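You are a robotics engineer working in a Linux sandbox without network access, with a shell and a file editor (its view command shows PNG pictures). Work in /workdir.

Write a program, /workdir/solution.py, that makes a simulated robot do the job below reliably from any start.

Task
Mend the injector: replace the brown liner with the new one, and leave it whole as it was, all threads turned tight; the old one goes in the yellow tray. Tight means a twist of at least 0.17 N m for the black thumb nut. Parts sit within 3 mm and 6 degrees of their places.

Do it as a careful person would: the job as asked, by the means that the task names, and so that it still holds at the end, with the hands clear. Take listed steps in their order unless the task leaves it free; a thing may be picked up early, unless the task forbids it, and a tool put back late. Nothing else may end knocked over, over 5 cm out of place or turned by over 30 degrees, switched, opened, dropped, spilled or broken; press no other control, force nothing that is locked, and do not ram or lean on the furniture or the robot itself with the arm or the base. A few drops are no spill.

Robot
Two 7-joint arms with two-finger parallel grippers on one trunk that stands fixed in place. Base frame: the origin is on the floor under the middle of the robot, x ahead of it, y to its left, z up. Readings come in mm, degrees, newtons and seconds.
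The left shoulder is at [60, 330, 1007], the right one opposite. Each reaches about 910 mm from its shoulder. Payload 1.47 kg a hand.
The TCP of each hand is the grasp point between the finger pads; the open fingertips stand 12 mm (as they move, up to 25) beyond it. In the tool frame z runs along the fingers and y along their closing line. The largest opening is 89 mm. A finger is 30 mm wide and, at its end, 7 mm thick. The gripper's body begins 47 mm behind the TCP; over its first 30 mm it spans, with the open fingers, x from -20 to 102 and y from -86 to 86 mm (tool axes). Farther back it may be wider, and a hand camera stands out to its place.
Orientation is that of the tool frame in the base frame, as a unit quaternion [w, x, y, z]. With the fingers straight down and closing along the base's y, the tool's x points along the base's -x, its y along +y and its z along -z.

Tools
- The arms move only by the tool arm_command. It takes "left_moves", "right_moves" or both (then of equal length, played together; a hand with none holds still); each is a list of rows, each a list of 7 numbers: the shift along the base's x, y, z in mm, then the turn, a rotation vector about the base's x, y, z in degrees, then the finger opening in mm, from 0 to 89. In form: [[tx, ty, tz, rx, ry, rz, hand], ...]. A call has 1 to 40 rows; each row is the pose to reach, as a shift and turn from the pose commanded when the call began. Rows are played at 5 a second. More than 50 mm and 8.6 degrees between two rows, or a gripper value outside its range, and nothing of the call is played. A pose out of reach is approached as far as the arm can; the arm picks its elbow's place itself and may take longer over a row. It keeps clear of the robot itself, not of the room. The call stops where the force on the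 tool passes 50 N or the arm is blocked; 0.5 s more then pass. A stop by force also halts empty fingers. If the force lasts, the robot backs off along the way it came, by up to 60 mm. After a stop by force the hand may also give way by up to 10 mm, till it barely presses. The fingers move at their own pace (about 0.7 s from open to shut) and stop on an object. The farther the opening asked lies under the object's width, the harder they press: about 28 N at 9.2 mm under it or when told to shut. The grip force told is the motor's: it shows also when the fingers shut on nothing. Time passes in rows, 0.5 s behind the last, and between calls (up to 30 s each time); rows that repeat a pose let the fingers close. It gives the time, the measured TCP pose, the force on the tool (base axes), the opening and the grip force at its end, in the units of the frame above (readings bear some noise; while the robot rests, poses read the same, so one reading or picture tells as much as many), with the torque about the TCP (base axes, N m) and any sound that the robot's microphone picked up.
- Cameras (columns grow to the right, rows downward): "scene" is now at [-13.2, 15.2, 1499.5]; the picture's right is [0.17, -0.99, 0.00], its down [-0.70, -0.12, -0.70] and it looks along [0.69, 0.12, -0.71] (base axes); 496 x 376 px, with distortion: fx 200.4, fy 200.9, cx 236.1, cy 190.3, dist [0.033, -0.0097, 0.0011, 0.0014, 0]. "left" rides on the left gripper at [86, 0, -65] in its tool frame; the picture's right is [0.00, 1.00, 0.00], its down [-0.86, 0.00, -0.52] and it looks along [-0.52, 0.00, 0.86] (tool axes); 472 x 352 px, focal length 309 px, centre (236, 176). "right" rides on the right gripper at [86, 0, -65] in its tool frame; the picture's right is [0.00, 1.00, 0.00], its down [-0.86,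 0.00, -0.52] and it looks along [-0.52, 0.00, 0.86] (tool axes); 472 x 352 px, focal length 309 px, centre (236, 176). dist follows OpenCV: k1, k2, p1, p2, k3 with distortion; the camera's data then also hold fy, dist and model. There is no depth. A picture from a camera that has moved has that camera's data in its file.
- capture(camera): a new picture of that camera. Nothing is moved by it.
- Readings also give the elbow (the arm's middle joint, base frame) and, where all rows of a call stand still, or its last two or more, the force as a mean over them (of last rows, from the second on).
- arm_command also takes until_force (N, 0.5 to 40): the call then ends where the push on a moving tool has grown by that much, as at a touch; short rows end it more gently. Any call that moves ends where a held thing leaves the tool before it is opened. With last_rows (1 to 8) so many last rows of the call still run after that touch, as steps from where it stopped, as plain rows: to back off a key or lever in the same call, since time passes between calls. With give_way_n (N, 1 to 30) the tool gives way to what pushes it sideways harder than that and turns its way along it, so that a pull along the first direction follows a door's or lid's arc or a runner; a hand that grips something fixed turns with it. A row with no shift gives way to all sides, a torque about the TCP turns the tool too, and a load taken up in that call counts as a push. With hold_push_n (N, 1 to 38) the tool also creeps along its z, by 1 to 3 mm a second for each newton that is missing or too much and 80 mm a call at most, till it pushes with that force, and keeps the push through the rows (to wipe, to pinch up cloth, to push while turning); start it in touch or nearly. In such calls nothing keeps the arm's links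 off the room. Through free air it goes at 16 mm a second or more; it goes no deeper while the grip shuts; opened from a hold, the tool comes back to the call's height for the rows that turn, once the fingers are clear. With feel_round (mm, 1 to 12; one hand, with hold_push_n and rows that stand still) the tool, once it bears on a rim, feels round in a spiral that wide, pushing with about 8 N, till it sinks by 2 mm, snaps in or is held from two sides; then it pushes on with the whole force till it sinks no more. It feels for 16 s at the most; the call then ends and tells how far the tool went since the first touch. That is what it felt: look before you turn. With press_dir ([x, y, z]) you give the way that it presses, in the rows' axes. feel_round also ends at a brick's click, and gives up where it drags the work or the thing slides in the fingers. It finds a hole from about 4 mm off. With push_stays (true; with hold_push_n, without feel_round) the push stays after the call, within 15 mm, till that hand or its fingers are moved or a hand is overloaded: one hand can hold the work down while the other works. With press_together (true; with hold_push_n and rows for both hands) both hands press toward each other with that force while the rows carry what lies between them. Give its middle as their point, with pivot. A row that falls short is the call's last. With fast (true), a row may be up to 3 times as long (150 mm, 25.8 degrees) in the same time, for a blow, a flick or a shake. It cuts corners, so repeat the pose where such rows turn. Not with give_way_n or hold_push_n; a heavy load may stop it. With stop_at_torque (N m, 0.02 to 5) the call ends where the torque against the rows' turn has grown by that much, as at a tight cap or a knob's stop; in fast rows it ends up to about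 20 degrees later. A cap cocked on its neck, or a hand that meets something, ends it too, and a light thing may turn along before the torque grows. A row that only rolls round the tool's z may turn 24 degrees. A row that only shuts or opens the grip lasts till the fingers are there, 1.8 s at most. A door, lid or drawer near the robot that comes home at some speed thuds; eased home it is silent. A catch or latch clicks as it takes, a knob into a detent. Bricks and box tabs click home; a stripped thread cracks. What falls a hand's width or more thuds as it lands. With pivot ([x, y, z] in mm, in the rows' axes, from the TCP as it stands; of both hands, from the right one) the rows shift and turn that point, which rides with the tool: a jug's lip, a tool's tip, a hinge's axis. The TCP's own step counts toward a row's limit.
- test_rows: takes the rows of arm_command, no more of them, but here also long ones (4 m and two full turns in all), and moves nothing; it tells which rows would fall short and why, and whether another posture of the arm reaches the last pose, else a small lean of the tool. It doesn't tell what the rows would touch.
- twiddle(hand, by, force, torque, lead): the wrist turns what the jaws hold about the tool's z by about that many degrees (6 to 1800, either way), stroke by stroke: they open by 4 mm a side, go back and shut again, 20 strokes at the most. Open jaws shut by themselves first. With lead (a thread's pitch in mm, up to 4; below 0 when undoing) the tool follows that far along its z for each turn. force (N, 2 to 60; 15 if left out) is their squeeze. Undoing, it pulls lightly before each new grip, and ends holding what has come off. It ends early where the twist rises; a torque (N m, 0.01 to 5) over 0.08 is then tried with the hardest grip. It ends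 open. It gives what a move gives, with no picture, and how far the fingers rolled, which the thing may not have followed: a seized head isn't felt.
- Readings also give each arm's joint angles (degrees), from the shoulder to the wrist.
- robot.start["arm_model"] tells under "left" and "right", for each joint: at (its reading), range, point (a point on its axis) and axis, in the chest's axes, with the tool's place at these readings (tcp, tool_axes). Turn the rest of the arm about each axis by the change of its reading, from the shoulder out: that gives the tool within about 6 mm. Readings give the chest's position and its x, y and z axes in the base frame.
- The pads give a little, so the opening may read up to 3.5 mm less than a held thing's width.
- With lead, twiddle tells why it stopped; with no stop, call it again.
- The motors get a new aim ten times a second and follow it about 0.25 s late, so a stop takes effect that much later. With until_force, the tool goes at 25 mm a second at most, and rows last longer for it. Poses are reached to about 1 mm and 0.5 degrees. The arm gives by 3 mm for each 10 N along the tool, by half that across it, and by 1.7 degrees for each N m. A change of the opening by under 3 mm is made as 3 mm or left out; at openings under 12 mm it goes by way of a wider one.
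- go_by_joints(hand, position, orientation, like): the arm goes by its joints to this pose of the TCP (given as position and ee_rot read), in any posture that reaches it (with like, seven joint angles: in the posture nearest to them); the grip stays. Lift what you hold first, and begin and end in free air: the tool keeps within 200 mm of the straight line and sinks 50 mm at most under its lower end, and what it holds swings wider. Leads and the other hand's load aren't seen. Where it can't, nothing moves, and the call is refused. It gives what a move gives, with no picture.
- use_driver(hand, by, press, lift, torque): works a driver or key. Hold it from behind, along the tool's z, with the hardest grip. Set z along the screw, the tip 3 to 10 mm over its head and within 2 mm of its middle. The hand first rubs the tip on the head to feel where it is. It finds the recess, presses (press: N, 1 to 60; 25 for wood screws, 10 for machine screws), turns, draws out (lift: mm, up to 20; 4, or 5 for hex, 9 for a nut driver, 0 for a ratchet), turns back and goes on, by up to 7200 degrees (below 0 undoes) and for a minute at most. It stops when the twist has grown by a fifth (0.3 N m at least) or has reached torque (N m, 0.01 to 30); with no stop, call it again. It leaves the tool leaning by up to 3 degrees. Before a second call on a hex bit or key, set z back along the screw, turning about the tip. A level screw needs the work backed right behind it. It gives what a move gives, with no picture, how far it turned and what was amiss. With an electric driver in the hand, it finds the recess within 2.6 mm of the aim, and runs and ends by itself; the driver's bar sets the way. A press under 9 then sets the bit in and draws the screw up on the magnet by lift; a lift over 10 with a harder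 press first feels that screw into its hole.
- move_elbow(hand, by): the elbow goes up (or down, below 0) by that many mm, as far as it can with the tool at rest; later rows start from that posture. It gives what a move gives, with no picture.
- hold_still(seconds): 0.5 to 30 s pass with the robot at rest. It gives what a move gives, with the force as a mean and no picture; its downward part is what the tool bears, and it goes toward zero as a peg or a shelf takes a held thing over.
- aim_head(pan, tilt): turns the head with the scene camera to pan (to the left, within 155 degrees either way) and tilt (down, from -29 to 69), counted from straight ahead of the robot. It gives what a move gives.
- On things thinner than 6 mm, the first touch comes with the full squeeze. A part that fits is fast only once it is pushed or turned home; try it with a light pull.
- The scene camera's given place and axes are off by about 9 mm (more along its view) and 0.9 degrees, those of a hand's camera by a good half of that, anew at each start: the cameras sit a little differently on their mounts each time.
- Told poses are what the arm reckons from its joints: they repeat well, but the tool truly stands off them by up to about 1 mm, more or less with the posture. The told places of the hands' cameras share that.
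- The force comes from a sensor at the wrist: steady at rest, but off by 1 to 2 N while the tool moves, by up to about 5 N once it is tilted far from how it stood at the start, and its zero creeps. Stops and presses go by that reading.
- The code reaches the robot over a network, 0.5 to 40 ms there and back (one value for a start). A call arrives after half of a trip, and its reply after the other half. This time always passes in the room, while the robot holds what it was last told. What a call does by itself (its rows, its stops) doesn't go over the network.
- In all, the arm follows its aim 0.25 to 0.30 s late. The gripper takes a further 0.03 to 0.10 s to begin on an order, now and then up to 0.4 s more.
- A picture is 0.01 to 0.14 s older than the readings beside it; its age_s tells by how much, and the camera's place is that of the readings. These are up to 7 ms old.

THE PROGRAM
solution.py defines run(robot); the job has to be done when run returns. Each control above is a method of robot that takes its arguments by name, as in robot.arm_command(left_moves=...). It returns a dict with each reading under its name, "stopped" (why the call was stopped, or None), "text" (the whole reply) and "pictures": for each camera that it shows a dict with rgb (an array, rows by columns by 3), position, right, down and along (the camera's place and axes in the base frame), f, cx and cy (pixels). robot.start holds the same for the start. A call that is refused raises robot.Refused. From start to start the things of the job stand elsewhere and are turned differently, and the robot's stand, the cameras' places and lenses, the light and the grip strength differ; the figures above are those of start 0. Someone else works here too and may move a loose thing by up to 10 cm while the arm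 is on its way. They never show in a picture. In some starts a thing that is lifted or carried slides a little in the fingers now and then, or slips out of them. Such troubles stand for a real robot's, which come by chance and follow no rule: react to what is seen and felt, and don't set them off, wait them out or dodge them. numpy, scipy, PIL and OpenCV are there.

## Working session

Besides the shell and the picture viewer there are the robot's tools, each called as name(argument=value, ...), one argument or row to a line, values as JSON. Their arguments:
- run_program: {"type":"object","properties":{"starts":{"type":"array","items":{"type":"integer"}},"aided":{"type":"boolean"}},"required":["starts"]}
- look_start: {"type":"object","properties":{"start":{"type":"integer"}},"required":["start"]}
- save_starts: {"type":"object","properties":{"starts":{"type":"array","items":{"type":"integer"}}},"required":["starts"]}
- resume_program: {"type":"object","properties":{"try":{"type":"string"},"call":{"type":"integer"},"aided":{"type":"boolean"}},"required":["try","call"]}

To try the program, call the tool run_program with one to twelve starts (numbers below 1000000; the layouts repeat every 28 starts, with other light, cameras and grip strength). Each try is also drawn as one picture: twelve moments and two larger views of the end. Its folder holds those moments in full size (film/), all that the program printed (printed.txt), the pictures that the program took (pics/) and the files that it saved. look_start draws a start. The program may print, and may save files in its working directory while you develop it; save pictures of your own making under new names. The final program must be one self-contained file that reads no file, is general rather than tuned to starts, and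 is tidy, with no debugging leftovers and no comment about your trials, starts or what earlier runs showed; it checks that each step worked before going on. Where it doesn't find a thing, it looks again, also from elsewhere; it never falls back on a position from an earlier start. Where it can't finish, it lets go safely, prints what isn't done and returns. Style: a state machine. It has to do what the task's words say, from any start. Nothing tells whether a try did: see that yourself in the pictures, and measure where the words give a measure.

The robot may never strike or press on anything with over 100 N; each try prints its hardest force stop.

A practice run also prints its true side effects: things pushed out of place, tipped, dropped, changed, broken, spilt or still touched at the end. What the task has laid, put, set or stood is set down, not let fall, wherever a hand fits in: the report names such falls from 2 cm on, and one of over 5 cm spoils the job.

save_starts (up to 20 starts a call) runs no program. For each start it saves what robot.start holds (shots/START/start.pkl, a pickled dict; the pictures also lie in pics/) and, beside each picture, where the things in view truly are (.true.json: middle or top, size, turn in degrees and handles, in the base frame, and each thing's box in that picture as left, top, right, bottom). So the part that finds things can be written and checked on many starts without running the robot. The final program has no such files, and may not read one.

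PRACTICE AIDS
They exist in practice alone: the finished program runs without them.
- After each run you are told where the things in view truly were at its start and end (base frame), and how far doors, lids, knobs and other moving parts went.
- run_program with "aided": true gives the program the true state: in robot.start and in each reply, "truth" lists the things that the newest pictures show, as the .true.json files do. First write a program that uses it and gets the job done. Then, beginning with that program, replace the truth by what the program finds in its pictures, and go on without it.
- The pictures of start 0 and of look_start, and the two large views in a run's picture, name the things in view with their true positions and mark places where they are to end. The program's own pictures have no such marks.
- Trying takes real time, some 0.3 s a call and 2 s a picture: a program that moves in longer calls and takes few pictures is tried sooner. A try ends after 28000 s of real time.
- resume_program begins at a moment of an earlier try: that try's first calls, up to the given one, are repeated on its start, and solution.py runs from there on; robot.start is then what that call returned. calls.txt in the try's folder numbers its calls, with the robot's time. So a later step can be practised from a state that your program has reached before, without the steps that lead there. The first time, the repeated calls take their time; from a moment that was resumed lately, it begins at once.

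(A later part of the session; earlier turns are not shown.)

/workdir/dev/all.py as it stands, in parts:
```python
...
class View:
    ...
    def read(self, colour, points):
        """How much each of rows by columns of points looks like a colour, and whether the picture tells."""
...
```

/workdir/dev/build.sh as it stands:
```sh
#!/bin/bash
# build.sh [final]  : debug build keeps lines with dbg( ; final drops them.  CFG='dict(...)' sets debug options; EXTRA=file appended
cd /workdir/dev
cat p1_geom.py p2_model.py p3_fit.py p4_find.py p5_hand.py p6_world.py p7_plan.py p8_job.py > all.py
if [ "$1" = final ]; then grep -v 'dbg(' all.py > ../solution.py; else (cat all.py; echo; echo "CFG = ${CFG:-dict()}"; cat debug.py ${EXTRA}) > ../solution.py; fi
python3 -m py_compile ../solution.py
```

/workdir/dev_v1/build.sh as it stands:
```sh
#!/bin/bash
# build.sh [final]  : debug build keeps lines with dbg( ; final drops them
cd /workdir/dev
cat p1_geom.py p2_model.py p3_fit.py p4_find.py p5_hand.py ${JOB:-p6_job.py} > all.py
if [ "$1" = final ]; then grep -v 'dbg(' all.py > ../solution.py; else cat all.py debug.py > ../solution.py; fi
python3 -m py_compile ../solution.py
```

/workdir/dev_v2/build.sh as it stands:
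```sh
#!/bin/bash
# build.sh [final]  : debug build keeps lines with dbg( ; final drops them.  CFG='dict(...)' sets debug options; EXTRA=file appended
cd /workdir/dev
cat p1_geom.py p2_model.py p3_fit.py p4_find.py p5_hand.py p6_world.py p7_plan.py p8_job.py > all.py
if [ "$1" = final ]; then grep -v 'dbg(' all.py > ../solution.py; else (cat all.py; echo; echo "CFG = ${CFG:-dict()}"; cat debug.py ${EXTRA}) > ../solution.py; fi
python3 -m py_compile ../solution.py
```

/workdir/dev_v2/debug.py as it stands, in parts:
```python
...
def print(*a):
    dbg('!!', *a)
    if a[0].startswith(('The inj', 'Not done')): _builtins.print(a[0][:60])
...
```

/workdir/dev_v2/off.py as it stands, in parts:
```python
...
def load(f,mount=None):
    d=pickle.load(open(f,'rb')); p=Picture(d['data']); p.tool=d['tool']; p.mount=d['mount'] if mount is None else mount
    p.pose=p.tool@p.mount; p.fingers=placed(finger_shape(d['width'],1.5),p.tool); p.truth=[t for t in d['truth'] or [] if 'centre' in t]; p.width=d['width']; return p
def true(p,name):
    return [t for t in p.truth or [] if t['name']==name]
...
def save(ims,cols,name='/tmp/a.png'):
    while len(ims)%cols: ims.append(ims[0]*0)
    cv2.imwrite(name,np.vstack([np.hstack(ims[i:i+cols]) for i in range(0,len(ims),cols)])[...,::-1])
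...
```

```bash
cd /workdir/dev; sed -n '/^28[4-9] /p; /^29[0-9] /p' ../runs/029_start10/trace.txt | cut -c1-330; sed -n '/^\[290/,/^\[335/p' ../runs/029_start10/log.txt | grep -v " fit \|nut lost" | cut -c1-140
```

```text
284 capture left v052
285 560.5 arm 21x[   0.1   -0.4    0.4   -0.2   -0.3 -162.7   33.9] -> [490.5, -20.7, 901.3] w32.8 g0 F[0.0, -0.1, 0.4] T[0.01, -0.04, -0.03] J[8, 24, 36, 102, -16, 60, -62] 
286 561.6 arm 3x[  0.3   0.    0.7  -0.1   0.1 -15.4  33.9] -> [491.1, -21.2, 903.2] w32.8 g0 F[-0.2, -0.2, 0.0] T[0.01, -0.05, -0.01] J[6, 24, 38, 102, -17, 60, -77] 
287 566.8 arm 23x[  -0.3    0.5 -109.5    0.     0.     0.    33.9] until_force=4.0 -> [490.8, -20.6, 792.6] w32.8 g0 F[0.1, -0.2, 0.6] T[0.03, -0.02, -0.01] J[10, 34, 33, 107, -25, 46, -72] 
288 569.7 arm 12x[ -0.   -0.1 -12.9   0.    0.    0.   33.9] until_force=3.0 -> [491.2, -20.6, 779.9] w32.8 g0 F[-0.2, -0.3, 0.6] T[0.03, -0.06, -0.01] J[10, 36, 32, 107, -26, 45, -71] 
289 571.1 arm 3x[ 0.   0.   0.   0.   0.   0.  14.4] -> [491.2, -20.6, 779.9] w24.2 g24 F[-0.1, -0.2, 0.6] T[0.03, -0.06, -0.01] J[10, 36, 32, 107, -26, 45, -71] 
290 572.6 arm 5x[ 0.   0.   8.   0.   0.   0.  14.4] until_force=6.0 -> [491.1, -20.3, 788.5] w24.2 g24 F[-0.2, -0.5, 0.2] T[0.06, -0.06, -0.01] J[10, 35, 33, 107, -25, 46, -72] 
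291 574.2 arm 5x[  0.    0.  117.4   0.    0.    0.   14.4] -> [490.7, -20.6, 905.7] w24.2 g24 F[-0.1, -0.1, 0.3] T[0.01, -0.04, 0.0] J[6, 24, 38, 102, -17, 60, -77] 
292 577.1 arm 12x[-11.6  91.9   0.2   0.2  -0.1  83.   14.4] -> [479.1, 71.8, 905.5] w24.2 g25 F[-0.1, -0.2, 0.2] T[0.03, -0.05, -0.01] J[6, 9, 27, 118, -5, 54, -9] 
293 578.1 arm 2x[  0.   -0.5 -14.6   0.    0.1   0.3  14.4] -> [479.5, 71.7, 891.3] w24.2 g25 F[-0.4, -0.3, 0.2] T[0.04, -0.09, 0.0] J[6, 10, 27, 118, -6, 52, -8] 
294 capture left v053
295 579.3 arm 2x[ 0.   0.  14.6  0.1 -0.1 -0.  14.4] -> [478.6, 70.9, 906.1] w14.8 g0 F[0.0, -0.3, 0.2] T[0.04, -0.04, -0.01] J[6, 9, 27, 117, -5, 55, -9] heard: thud | stopped in row 2 (left hand): the held thing left the tool; the commanded pose is now the measured one
296 580.4 arm 2x[ 0.   0.   0.   0.   0.   0.  33.9] -> [478.6, 70.9, 906.1] w33.5 g0 F[-0.1, -0.3, 0.2] T[0.04, -0.05, -0.02] J[6, 9, 27, 117, -5, 55, -9] heard: thud
297 581.8 arm 2x[ 0.  0.  0.  0.  0.  0. 80.] -> [478.6, 70.9, 906.1] w79.6 g0 F[-0.1, -0.2, 0.1] T[0.03, -0.06, -0.01] J[6, 9, 27, 117, -5, 55, -9] 
298 583.1 arm 4x[ 0.   0.  83.9 -0.  -0.1  0.  80. ] -> [478.6, 70.5, 990.4] w79.6 g0 F[-0.2, -0.2, 0.1] T[0.02, -0.05, -0.01] J[6, 4, 27, 109, -2, 68, -11] 
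299 587.1 arm 17x[   0.     0.4   -0.4   -0.1   -0.  -122.4   80. ] -> [479.1, 71.4, 989.1] w79.6 g0 F[-0.1, -0.3, 0.4] T[0.04, -0.04, -0.01] J[3, 4, 30, 109, -2, 67, -134] 
[290 573s v52] !! MOVE injector [-70.   -0.6   0. ] 10.88
[294 578s v53] the injector [ 1.6 -1.   0. ] -2.33 0.2 41
[294 578s v53] !! fit: the injector isn't where it was
[294 578s v53] == recover the first thumb nut
[295 579s v53] !! recover: it slipped out of the fingers
[295 579s v53] == recover the first thumb nut
[296 580s v53] == search the first thumb nut
[306 592s v57] the injector [1.8 1.6 0. ] 2.27 0.35 390
[306 592s v57] the injector [70.6  0.7  0. ] -10.75 0.98 867
[306 592s v57] the injector [70.8  0.9  0. ] 76.35 0.39 351
[306 592s v57] the tray [-0.6  1.3  0. ] -0.4 0.92 330
[306 592s v57] the tray [-0.6  1.3  0. ] -0.39 0.92 331
[306 592s v57] the tray [  8. -10.   0.] 89.66 0.59 195
[306 592s v57] again rod 0.27 [548. 100. 750.]
[306 592s v57] speck [730. 204. 792.] 0.37 -0.28
[314 606s v61] speck [810. 220. 804.] 0.35 -0.82
[314 606s v61] speck [722. 252. 804.] 0.34 -0.3
[322 620s v65] speck [848. 202. 804.] 0.76 -1.36
[322 620s v65] speck [696. 174. 818.] 0.27 -0.24
[330 633s v69] the second thumb nut bench [ 0.3 -0.4 -0.   0.  -0.   0. ] 0.91 241
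[330 633s v69] speck [784. 114. 804.] 0.36 -1.07
[330 633s v69] found the first thumb nut astray [843.1 112.9 764.7] 49.0 175.61
[340 654s v73] the injector [-0.2 -0.1  0. ] -0.11 0.97 1023
[340 654s v73] the injector [-0.2 -0.1  0. ] -0.11 0.97 1023
[340 654s v73] the injector [0.2 0.3 0. ] 88.19 0.37 384
[340 654s v73] the tray [-0.5 -0.1  0. ] 0.24 0.95 385
[340 654s v73] the tray [-0.5 -0.1  0. ] 0.25 0.94 384
[340 654s v73] the tray [-8. -9.  0.] 90.5 0.67 266
[340 654s v73] again rod 0.27 [622.  44. 750.]
[340 654s v73] speck [370.  28. 759.] 0.34 -0.12
[348 668s v77] speck [538.   42.  784.5] 0.68 -1.69
[357 688s v81] the injector [0.2 0.3 0. ] 0.05 1.0 353
[357 688s v81] the injector [0.1 0.3 0. ] 0.05 1.0 353
[357 688s v81] the injector [-1.1 -2.8  0. ] 93.54 0.41 146
[357 688s v81] the tray [ 0.7 -2.8  0. ] -0.01 0.92 474
[357 688s v81] the tray [ 0.7 -2.9  0. ] -0.01 0.92 474
[357 688s v81] the tray [11.  -2.2  0. ] 90.31 0.54 251
[357 688s v81] again rod 0.39 [586. -38. 750.]
[357 688s v81] speck [564.   22.  776.5] 0.66 -0.1
[365 702s v85] the injector [-0.4 -0.5  0. ] -0.03 0.97 1050
[365 702s v85] speck [572.  26. 829.] 0.52 -0.09
[365 702s v85] speck [564. -44. 759.] 0.37 -0.14
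[373 721s v89] the injector [0.1 0.4 0. ] -0.07 0.94 786
[373 721s v89] speck [396. -36. 804.] 0.6 -1.68
[382 738s v93] the injector [ 0.  -0.6  0. ] 0.0 1.0 418
[382 738s v93] the injector [ 0.  -0.6  0. ] 0.0 1.0 418
[382 738s v93] the injector [-1.9  5.5  0. ] 89.81 0.52 243
[382 738s v93] again rod 0.38 [536.  42. 750.]
[382 738s v93] speck [568.  62. 852.] 0.75 -0.09
[390 752s v97] the injector [-0.1  0.5  0. ] -0.07 0.95 997
[390 752s v97] speck [586.  56. 839.] 0.4 -0.19
[390 752s v97] speck [622. 530. 774.] 0.87 -0.48
[398 773s v101] speck [734. 554. 792.] 0.5 -1.15
[398 773s v101] speck [596. 492. 804.] 0.71 -0.44
[406 787s v105] speck [732. 534. 753.] 0.45 -1.42
[406 787s v105] found the first thumb nut astray [729.9 540.4 761.3] 90.0 -90.28
[406 787s v105] speck [726. 200. 792.] 0.36 -0.28
[416 809s v109] again rod 0.31 [576. 172. 750.]
[416 809s v109] speck [544. 108. 804.] 0.82 -0.08
[424 822s v113] the injector [ 0.  -0.4  0. ] 0.06 0.97 853
[424 822s v113] speck [586.  56. 839.] 0.32 -0.67
[424 822s v113] speck [594.   80.  792.5] 0.6 -0.12
[432 841s v117] the injector [-0.1  0.2  0. ] 0.01 0.97 1002
[432 841s v117] the second thumb nut bench [ 0.2 -0.1 -0.   0.  -0.  -0. ] 0.98 259
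[432 841s v117] speck [588.  58. 829.] 0.39 -0.23
[432 841s v117] speck [516. 144. 832.] 0.55 -0.08
[440 860s v121] speck [546.   54.  802.5] 0.27 -0.95
[440 860s v121] speck [578. 144. 832.] 0.34 -0.12
[450 885s v125] the injector [0.3 0.4 0. ] 0.05 0.97 620
[450 885s v125] the injector [0.3 0.4 0. ] 0.05 0.97 620
[450 885s v125] the injector [0.7 1.2 0. ] 89.02 0.39 267
[450 885s v125] the tray [0.1 0.9 0. ] -0.15 0.88 569
[450 885s v125] the tray [0.1 0.9 0. ] -0.15 0.88 569
[450 885s v125] the tray [-11.2  -6.7   0. ] 89.91 0.66 408
[450 885s v125] again rod 0.33 [622. -12. 750.]
[450 885s v125] speck [370. -88. 759.] 0.39 -0.19
[458 900s v129] speck [498. -22. 792.] 0.25 -1.44
[467 918s v133] the injector [ 0.1 -1.   0. ] 0.06 1.0 394
[467 918s v133] the injector [ 0.1 -1.   0. ] 0.06 1.0 394
[467 918s v133] the injector [-5.5  6.9  0. ] 84.07 0.46 203
[467 918s v133] again rod 0.28 [630.  82. 750.]
[467 918s v133] speck [590.   82.  802.5] 0.73 -0.11
[467 918s v133] speck [370. 144. 774.] 0.64 -0.13
[475 933s v137] speck [488. 126. 846.] 0.33 -1.19
[475 933s v137] speck [612.   42.  776.5] 0.39 -0.14
[483 950s v141] the injector [-0.3  0.4  0. ] -0.09 0.96 993
[483 950s v141] speck [604.   40.  821.5] 0.28 -0.08
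[494 980s v145] again rod 0.14 [586. 166. 750.]
[494 980s v145] speck [370. 278. 774.] 0.94 -0.23
[502 994s v149] speck [500. 130. 782.] 0.28 -1.97
[502 994s v149] speck [572.  106.  814.5] 0.71 -0.1
[510 1010s v153] the injector [-0.1  0.1  0. ] 0.04 0.97 943
[510 1010s v153] the second thumb nut bench [-0. -0. -0.  0. -0.  0.] 0.96 217
[510 1010s v153] speck [590.   70.  792.5] 0.25 -0.4
[510 1010s v153] speck [526.  98. 759.] 0.35 -0.05
[518 1030s v157] the injector [ 0. -0.  0.] -0.04 0.97 817
[518 1030s v157] speck [568.  30. 829.] 0.25 -0.8
[518 1030s v157] speck [406. 306. 804.] 0.48 -0.25
[518 1030s v157] !! search: the first thumb nut isn't found where the hand can get at it
[518 1030s v157] == give_up the first thumb nut
[521 1051s v157] == report None
[521 1051s v157] !! Not done: the first thumb nut is not in its place; the second thumb nut is not in its place; the first thumb nut has not
[521 1051s v157] real time 1154 s
```

View /workdir/runs/029_start10/film.png

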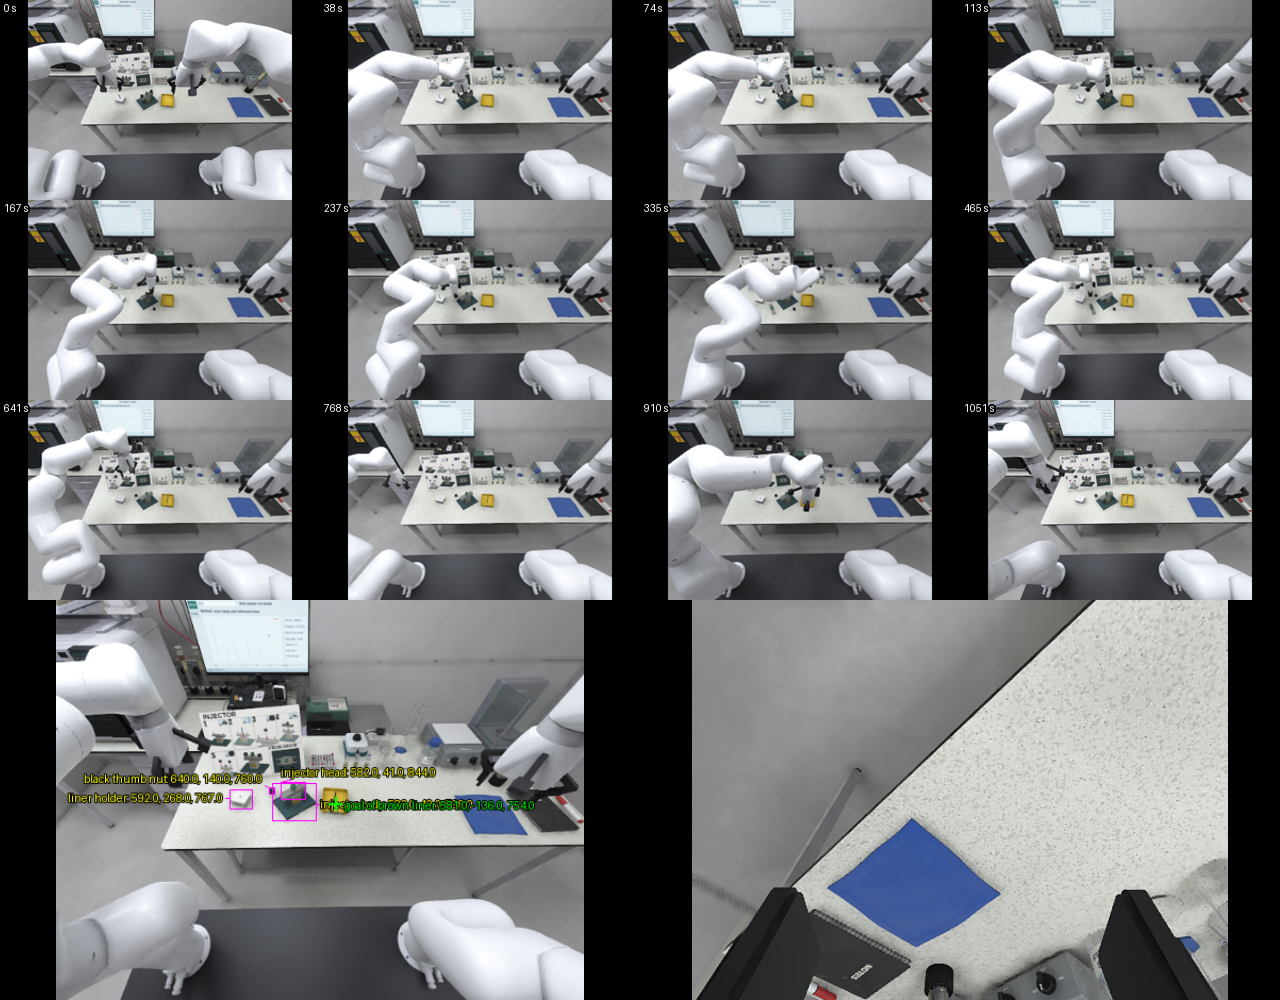

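```bash
cd /workdir/dev; cat > /tmp/t1.py <<'EOF'
exec(open('/workdir/dev/off.py').read())
seen=set()
for k in range(50,158):
    p=load(f'/workdir/runs/029_start10/v{k:03d}.pkl')
    for t in true(p,'black thumb nut'):
        key=tuple(np.round(np.array(t['centre'])/3))
        if key not in seen: seen.add(key); print(k,t['centre'],t.get('tilt'),t.get('yaw'),t.get('box'))
ps=[load(f'/workdir/runs/029_start10/v{k:03d}.pkl') for k in (53,54,55,56,57,74)]
save([p.rgb.astype('u1') for p in ps],3)
EOF
python3 /tmp/t1.py; grep -c . ../runs/029_start10/calls.txt; grep -n "heard" ../runs/029_start10/trace.txt | cut -c1-30; cat ../runs/029_start10/printed.txt
```

```text
50 [490.0, -20.0, 760.0] 0 -24.0 None
50 [640.0, 140.0, 760.0] 0 -159.0 None
53 [479.0, 71.0, 871.0] 1 60.0 None
54 [38.0, 184.0, 56.0] 180 58.0 None
521
291:295 579.3 arm 2x[ 0.   0. 
292:296 580.4 arm 2x[ 0.   0. 
Not done: the first thumb nut is not in its place; the secon
```

View /tmp/a.png

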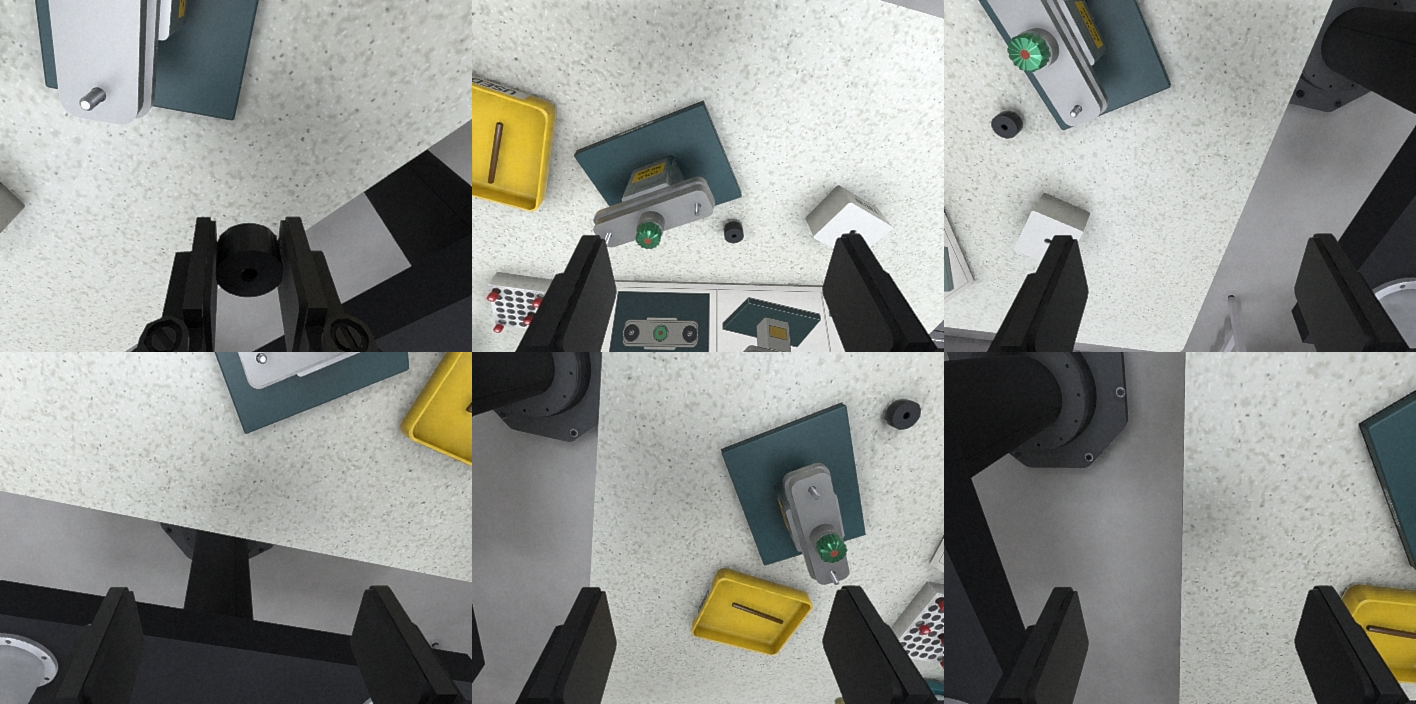

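```bash
cd /workdir/dev; ./build.sh final; cat > /tmp/lint.py <<'EOF'
import ast,re,collections
src=open('/workdir/solution.py').read(); t=ast.parse(src)
for f in ast.walk(t):
    if isinstance(f,ast.FunctionDef):
        st={n.id for n in ast.walk(f) if isinstance(n,ast.Name) and isinstance(n.ctx,ast.Store)}|{a.arg for a in f.args.args}
        ld={n.id for n in ast.walk(f) if isinstance(n,ast.Name) and isinstance(n.ctx,ast.Load)}
        u=st-ld-{'_','self'}
        if u: print('unused local',f.name,u)
words=collections.Counter(re.findall(r'[A-Za-z_]\w*',src))
defs={n.name for n in ast.walk(t) if isinstance(n,(ast.FunctionDef,ast.ClassDef))}|{n.id for b in t.body if isinstance(b,ast.Assign) for n in ast.walk(b) if isinstance(n,ast.Name) and isinstance(n.ctx,ast.Store)}
loads=collections.Counter([n.id for n in ast.walk(t) if isinstance(n,ast.Name) and isinstance(n.ctx,ast.Load)]+[n.attr for n in ast.walk(t) if isinstance(n,ast.Attribute) and isinstance(n.ctx,ast.Load)])
print('unused defs',[d for d in defs if not loads[d] and not d.startswith('__')])
print('unread attrs',{n.attr for n in ast.walk(t) if isinstance(n,ast.Attribute) and isinstance(n.ctx,ast.Store) and not loads[n.attr]})
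L=src.split('\n'); print(len(L),'lines; >120:',sum(len(l)>120 for l in L),'>130:',sum(len(l)>130 for l in L),'max',max(map(len,L)))
print('triple blanks',[i for i in range(3,len(L)) if not any(L[i-3:i])])
print('no doc',[f.name for f in ast.walk(t) if isinstance(f,(ast.FunctionDef,ast.ClassDef)) and not ast.get_docstring(f) and f.end_lineno-f.lineno>6])
EOF
python3 /tmp/lint.py; head -12 ../solution.py; awk 'length>130 {print FILENAME":"FNR": "length}' p*.py | tr '\n' ' '
```

```text
unused local unscrew {'stroke'}
unused local screw {'stroke'}
unused defs []
unread attrs set()
1706 lines; >120: 44 >130: 15 max 148
triple blanks []
no doc ['__init__', '__init__', '__init__', '__init__', '__init__', '__init__', '__init__', 'run']
from contextlib import suppress
from itertools import product

import cv2
import numpy as np
from scipy.spatial.transform import Rotation

BENCH = 750.0
UP = np.array([0.0, 0.0, 1.0])


# ---------------------------------------------------------------- poses (4 x 4 matrices, mm and degrees)
p4_find.py:25: 140 p4_find.py:152: 131 p4_find.py:165: 134 p4_find.py:179: 131 p5_hand.py:106: 132 p5_hand.py:108: 133 p6_world.py:43: 136 p6_world.py:93: 137 p6_world.py:157: 148 p6_world.py:189: 144 p6_world.py:195: 140 p7_plan.py:92: 136 p8_job.py:143: 139 p8_job.py:247: 145 p8_job.py:498: 135 p8_job.py:536: 140 
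```

```bash
cd /workdir/dev; awk 'length>120 && !/dbg\(/ {print FILENAME":"FNR":"$0}' p*.py
```

```text
p2_model.py:62:                                    Prism('body', slab(160, 184) + [29, 0], -160, -72), Prism('body', slab(120, 120), -320, -160)]
p4_find.py:25:            'green': cv2.morphologyEx(ramp((green - np.maximum(red, blue)) / (light + 0.1), 0.1, 0.22), cv2.MORPH_CLOSE, np.ones((13, 13))),
p4_find.py:52:            self.free[colour] = cv2.erode(self.depth * ~np.isin(self.names, [colour, 'finger']), np.ones((3, 3), np.uint8))
p4_find.py:54:        return cv2.remap(self.maps[colour], pixels, None, cv2.INTER_LINEAR), (local[..., 2] > 20) & (local[..., 2] < free + 3)
p4_find.py:117:        return [cv2.distanceTransform(np.pad(mask, 1), cv2.DIST_L2, 5)[1:-1, 1:-1] * self.CELL for mask in (bare, bench)]
p4_find.py:152:        beside = (np.min([prism.distance(cloud * [1, 1, 0] + prism.middle * UP) for prism in solids], 0) > 1.5) | (names == colour)
p4_find.py:165:        turns = Rotation.from_rotvec(random.normal(size=(count, 3)) * 3 * freedom) * Rotation.from_euler('x', tilt or 0, degrees=True)
p4_find.py:174:            new_places = places + 7 * steps[:, 3:6] + turns.apply(np.outer(steps[:, 6] * (marked.high - marked.low) / 2, UP))
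p4_find.py:179:        poses = [shift(*places[k]) @ turn(*turns[k].as_rotvec(degrees=True)) @ shift(*-marked.middle) for k in np.argsort(-scores)]
p5_hand.py:106:        spots = np.array([np.r_[self.within_reach(spot[:3], spare, *spot[3:]), spot[3:]] for spot in np.linspace(start, goal, 100)])
p5_hand.py:108:        effort = np.r_[0, np.cumsum(np.maximum(np.linalg.norm(gaps[:, :3], axis=1) / step, np.linalg.norm(gaps[:, 3:], axis=1) / 8))]
p5_hand.py:191:        like = [-self.sense * bearing(position - self.shoulder), 20, 0, 90, 0, 70, self.sense * (yaw - self.mid_yaw(position))]
p6_world.py:16:        self.core = np.outer(np.linspace(marked.low + 2, marked.high - 2, 12), UP)      # its axis where it has that colour
p6_world.py:43:        self.nuts = [Part(f'the {name} thumb nut', NUT, 24.4, (6.5, 20), 5.0, shift(x, 0, 86), STUD_TOP, {0: 10, 49: 6, 90: 12, 180: 0})
p6_world.py:45:        self.head = Part('the head', HEAD, 22.0, (10, 35), 12.0, shift(z=FLANGE_TOP), STUD_TOP, {0: 42, 90: 0, 101: 0, 180: 0})
p6_world.py:46:        self.ring = Part('the seal ring', RING, 15.7, (0, 8.6), 1.8, shift(z=FLANGE_TOP), 16 + LINER_LENGTH, {0: 40, 90: 0})
p6_world.py:93:        things += [(part.shape, self.pose_of(part)) for part in self.parts if part not in without and part.place not in ('lost', 'tray')]
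p6_world.py:103:        hang = max(-apply(stance([0, 0, 0], 0, angle), points)[:, 2].min() for angle in np.linspace(self.hand.pitch, pitch, 6))
p6_world.py:107:        """The pose of a thing that stands on the bench about where it stood or, if that fits clearly better, about where
p6_world.py:114:            items = [(picture, shape, others, lambda n, picture=picture: (picture.pose, pose(n))) for picture in pictures]
p6_world.py:140:        items = [(picture, part.shape, others, lambda n, picture=picture: (picture.pose, pose(n))) for picture in pictures]
p6_world.py:157:        return share > part.least_share and apart(pose[:3, 3], seat[:3, 3]) < 2 and -7 < pose[2, 3] - seat[2, 3] < (7 if part.thread == 'on' else 3)
p6_world.py:174:        floor = apply(self.tray, np.stack(np.meshgrid(np.arange(-60, 61), np.arange(-50, 51), TRAY_FLOOR + 3), -1)[:, :, 0])
p6_world.py:189:            pose, share = self.sight_part(part, pictures, frame @ change @ inverse(frame) @ pose, [3, 3, 2, free, free, 6], (6, 3, 2, 2), frame)
p6_world.py:195:        resting = best_of(rate(pose, turn(z=yaw), 0) for tilt in part.rests for pose in plan.find_poses(part.shape, part.colour, spot, tilt)
p7_plan.py:23:        return min(self.distance(apply(tool, self.gripper_points)), distance_to(placed(self.gripper, tool), self.points).min())
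p7_plan.py:64:            for yaw in self.yaws(spot, bearing(axis), 180) if level else self.yaws(spot, yaw_of(pose), 15 if plain else 30):
p7_plan.py:84:                choices.append((3 * depth - 1.6 * abs(x) - abs(pitch) - 0.03 * abs(yaw - self.hand.yaw), position, yaw, pitch))
p7_plan.py:92:        leaning = (-15.0, -30.0, -45.0, LEAST_PITCH, 15.0, MOST_PITCH) if not plain else () if must_gain else (-20.0, -40.0, MOST_PITCH)
p7_plan.py:135:        merit = 2 * np.minimum(covered, 8) + 0.3 * covered - 0.8 * drop * (part is not self.world.old) - 0.15 * np.abs(aside)
p7_plan.py:174:                    choices.append((-0.03 * abs(yaw - hand.yaw) - 0.05 * abs(yaw - hand.mid_yaw(cell)), position, yaw, part.lean))
p7_plan.py:177:                pose = upright(pose) if stands else shift(z=BENCH - apply(pose, corners_of(part.shape))[:, 2].min()) @ pose
p7_plan.py:189:                choices.append((BENCH - body[:, 2].mean() - 0.02 * abs(yaw - self.hand.mid_yaw(middle)), position, yaw, pitch))
p8_job.py:93:        """Makes sure that a part sits in its place on the injector: by a picture or, if that leaves a doubt, by four."""
p8_job.py:204:            if other.place == 'bench' and apart(other.pose[:3, 3], spot) < 90 and not world.stands_there(other, pictures):
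p8_job.py:226:            return self.discard if part is world.old else self.fit if part.square and part is self.next_part() else self.park
p8_job.py:234:            return self.unscrew if world.old.place == 'injector' else self.tighten if part.thread == 'snug' else self.screw
p8_job.py:247:        waiting = [part for part in (world.new, world.ring, world.head, *world.nuts) if part.place != 'injector' or part.thread in ('on', 'off')]
p8_job.py:254:        spots = [at(apply(self.world.injector, [x, 0, 0]), z) for x, z in ((STUD_X, HOVER), (-STUD_X, HOVER), (0, HOVER + 25))]
p8_job.py:258:        self.slide_injector(-(self.shortfall() + 10) * heading(bearing(self.world.injector[:3, 3] - self.hand.shoulder)))
p8_job.py:304:        hand.roll(hand.mid_yaw(hand.position) - way * STROKE / 2 - hand.yaw, opening=nut.opening, rise=height - hand.position[2])
p8_job.py:487:        pose, share = world.sight_part(part, [picture], pose, [0.7, 0.5, 3, 0, 0, 3 * (part is world.head)], (8, 5, 3, 2), frame)
p8_job.py:498:        position = apply(world.injector, at(part.seat[:3, 3], part.rim + gap)) - (stance([0, 0, 0], yaw, part.lean) @ part.pose)[:3, 3]
p8_job.py:536:        undone = [f'{part.name} is not in its place' for part in world.parts if part.place != ('tray' if part is world.old else 'injector')]
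```

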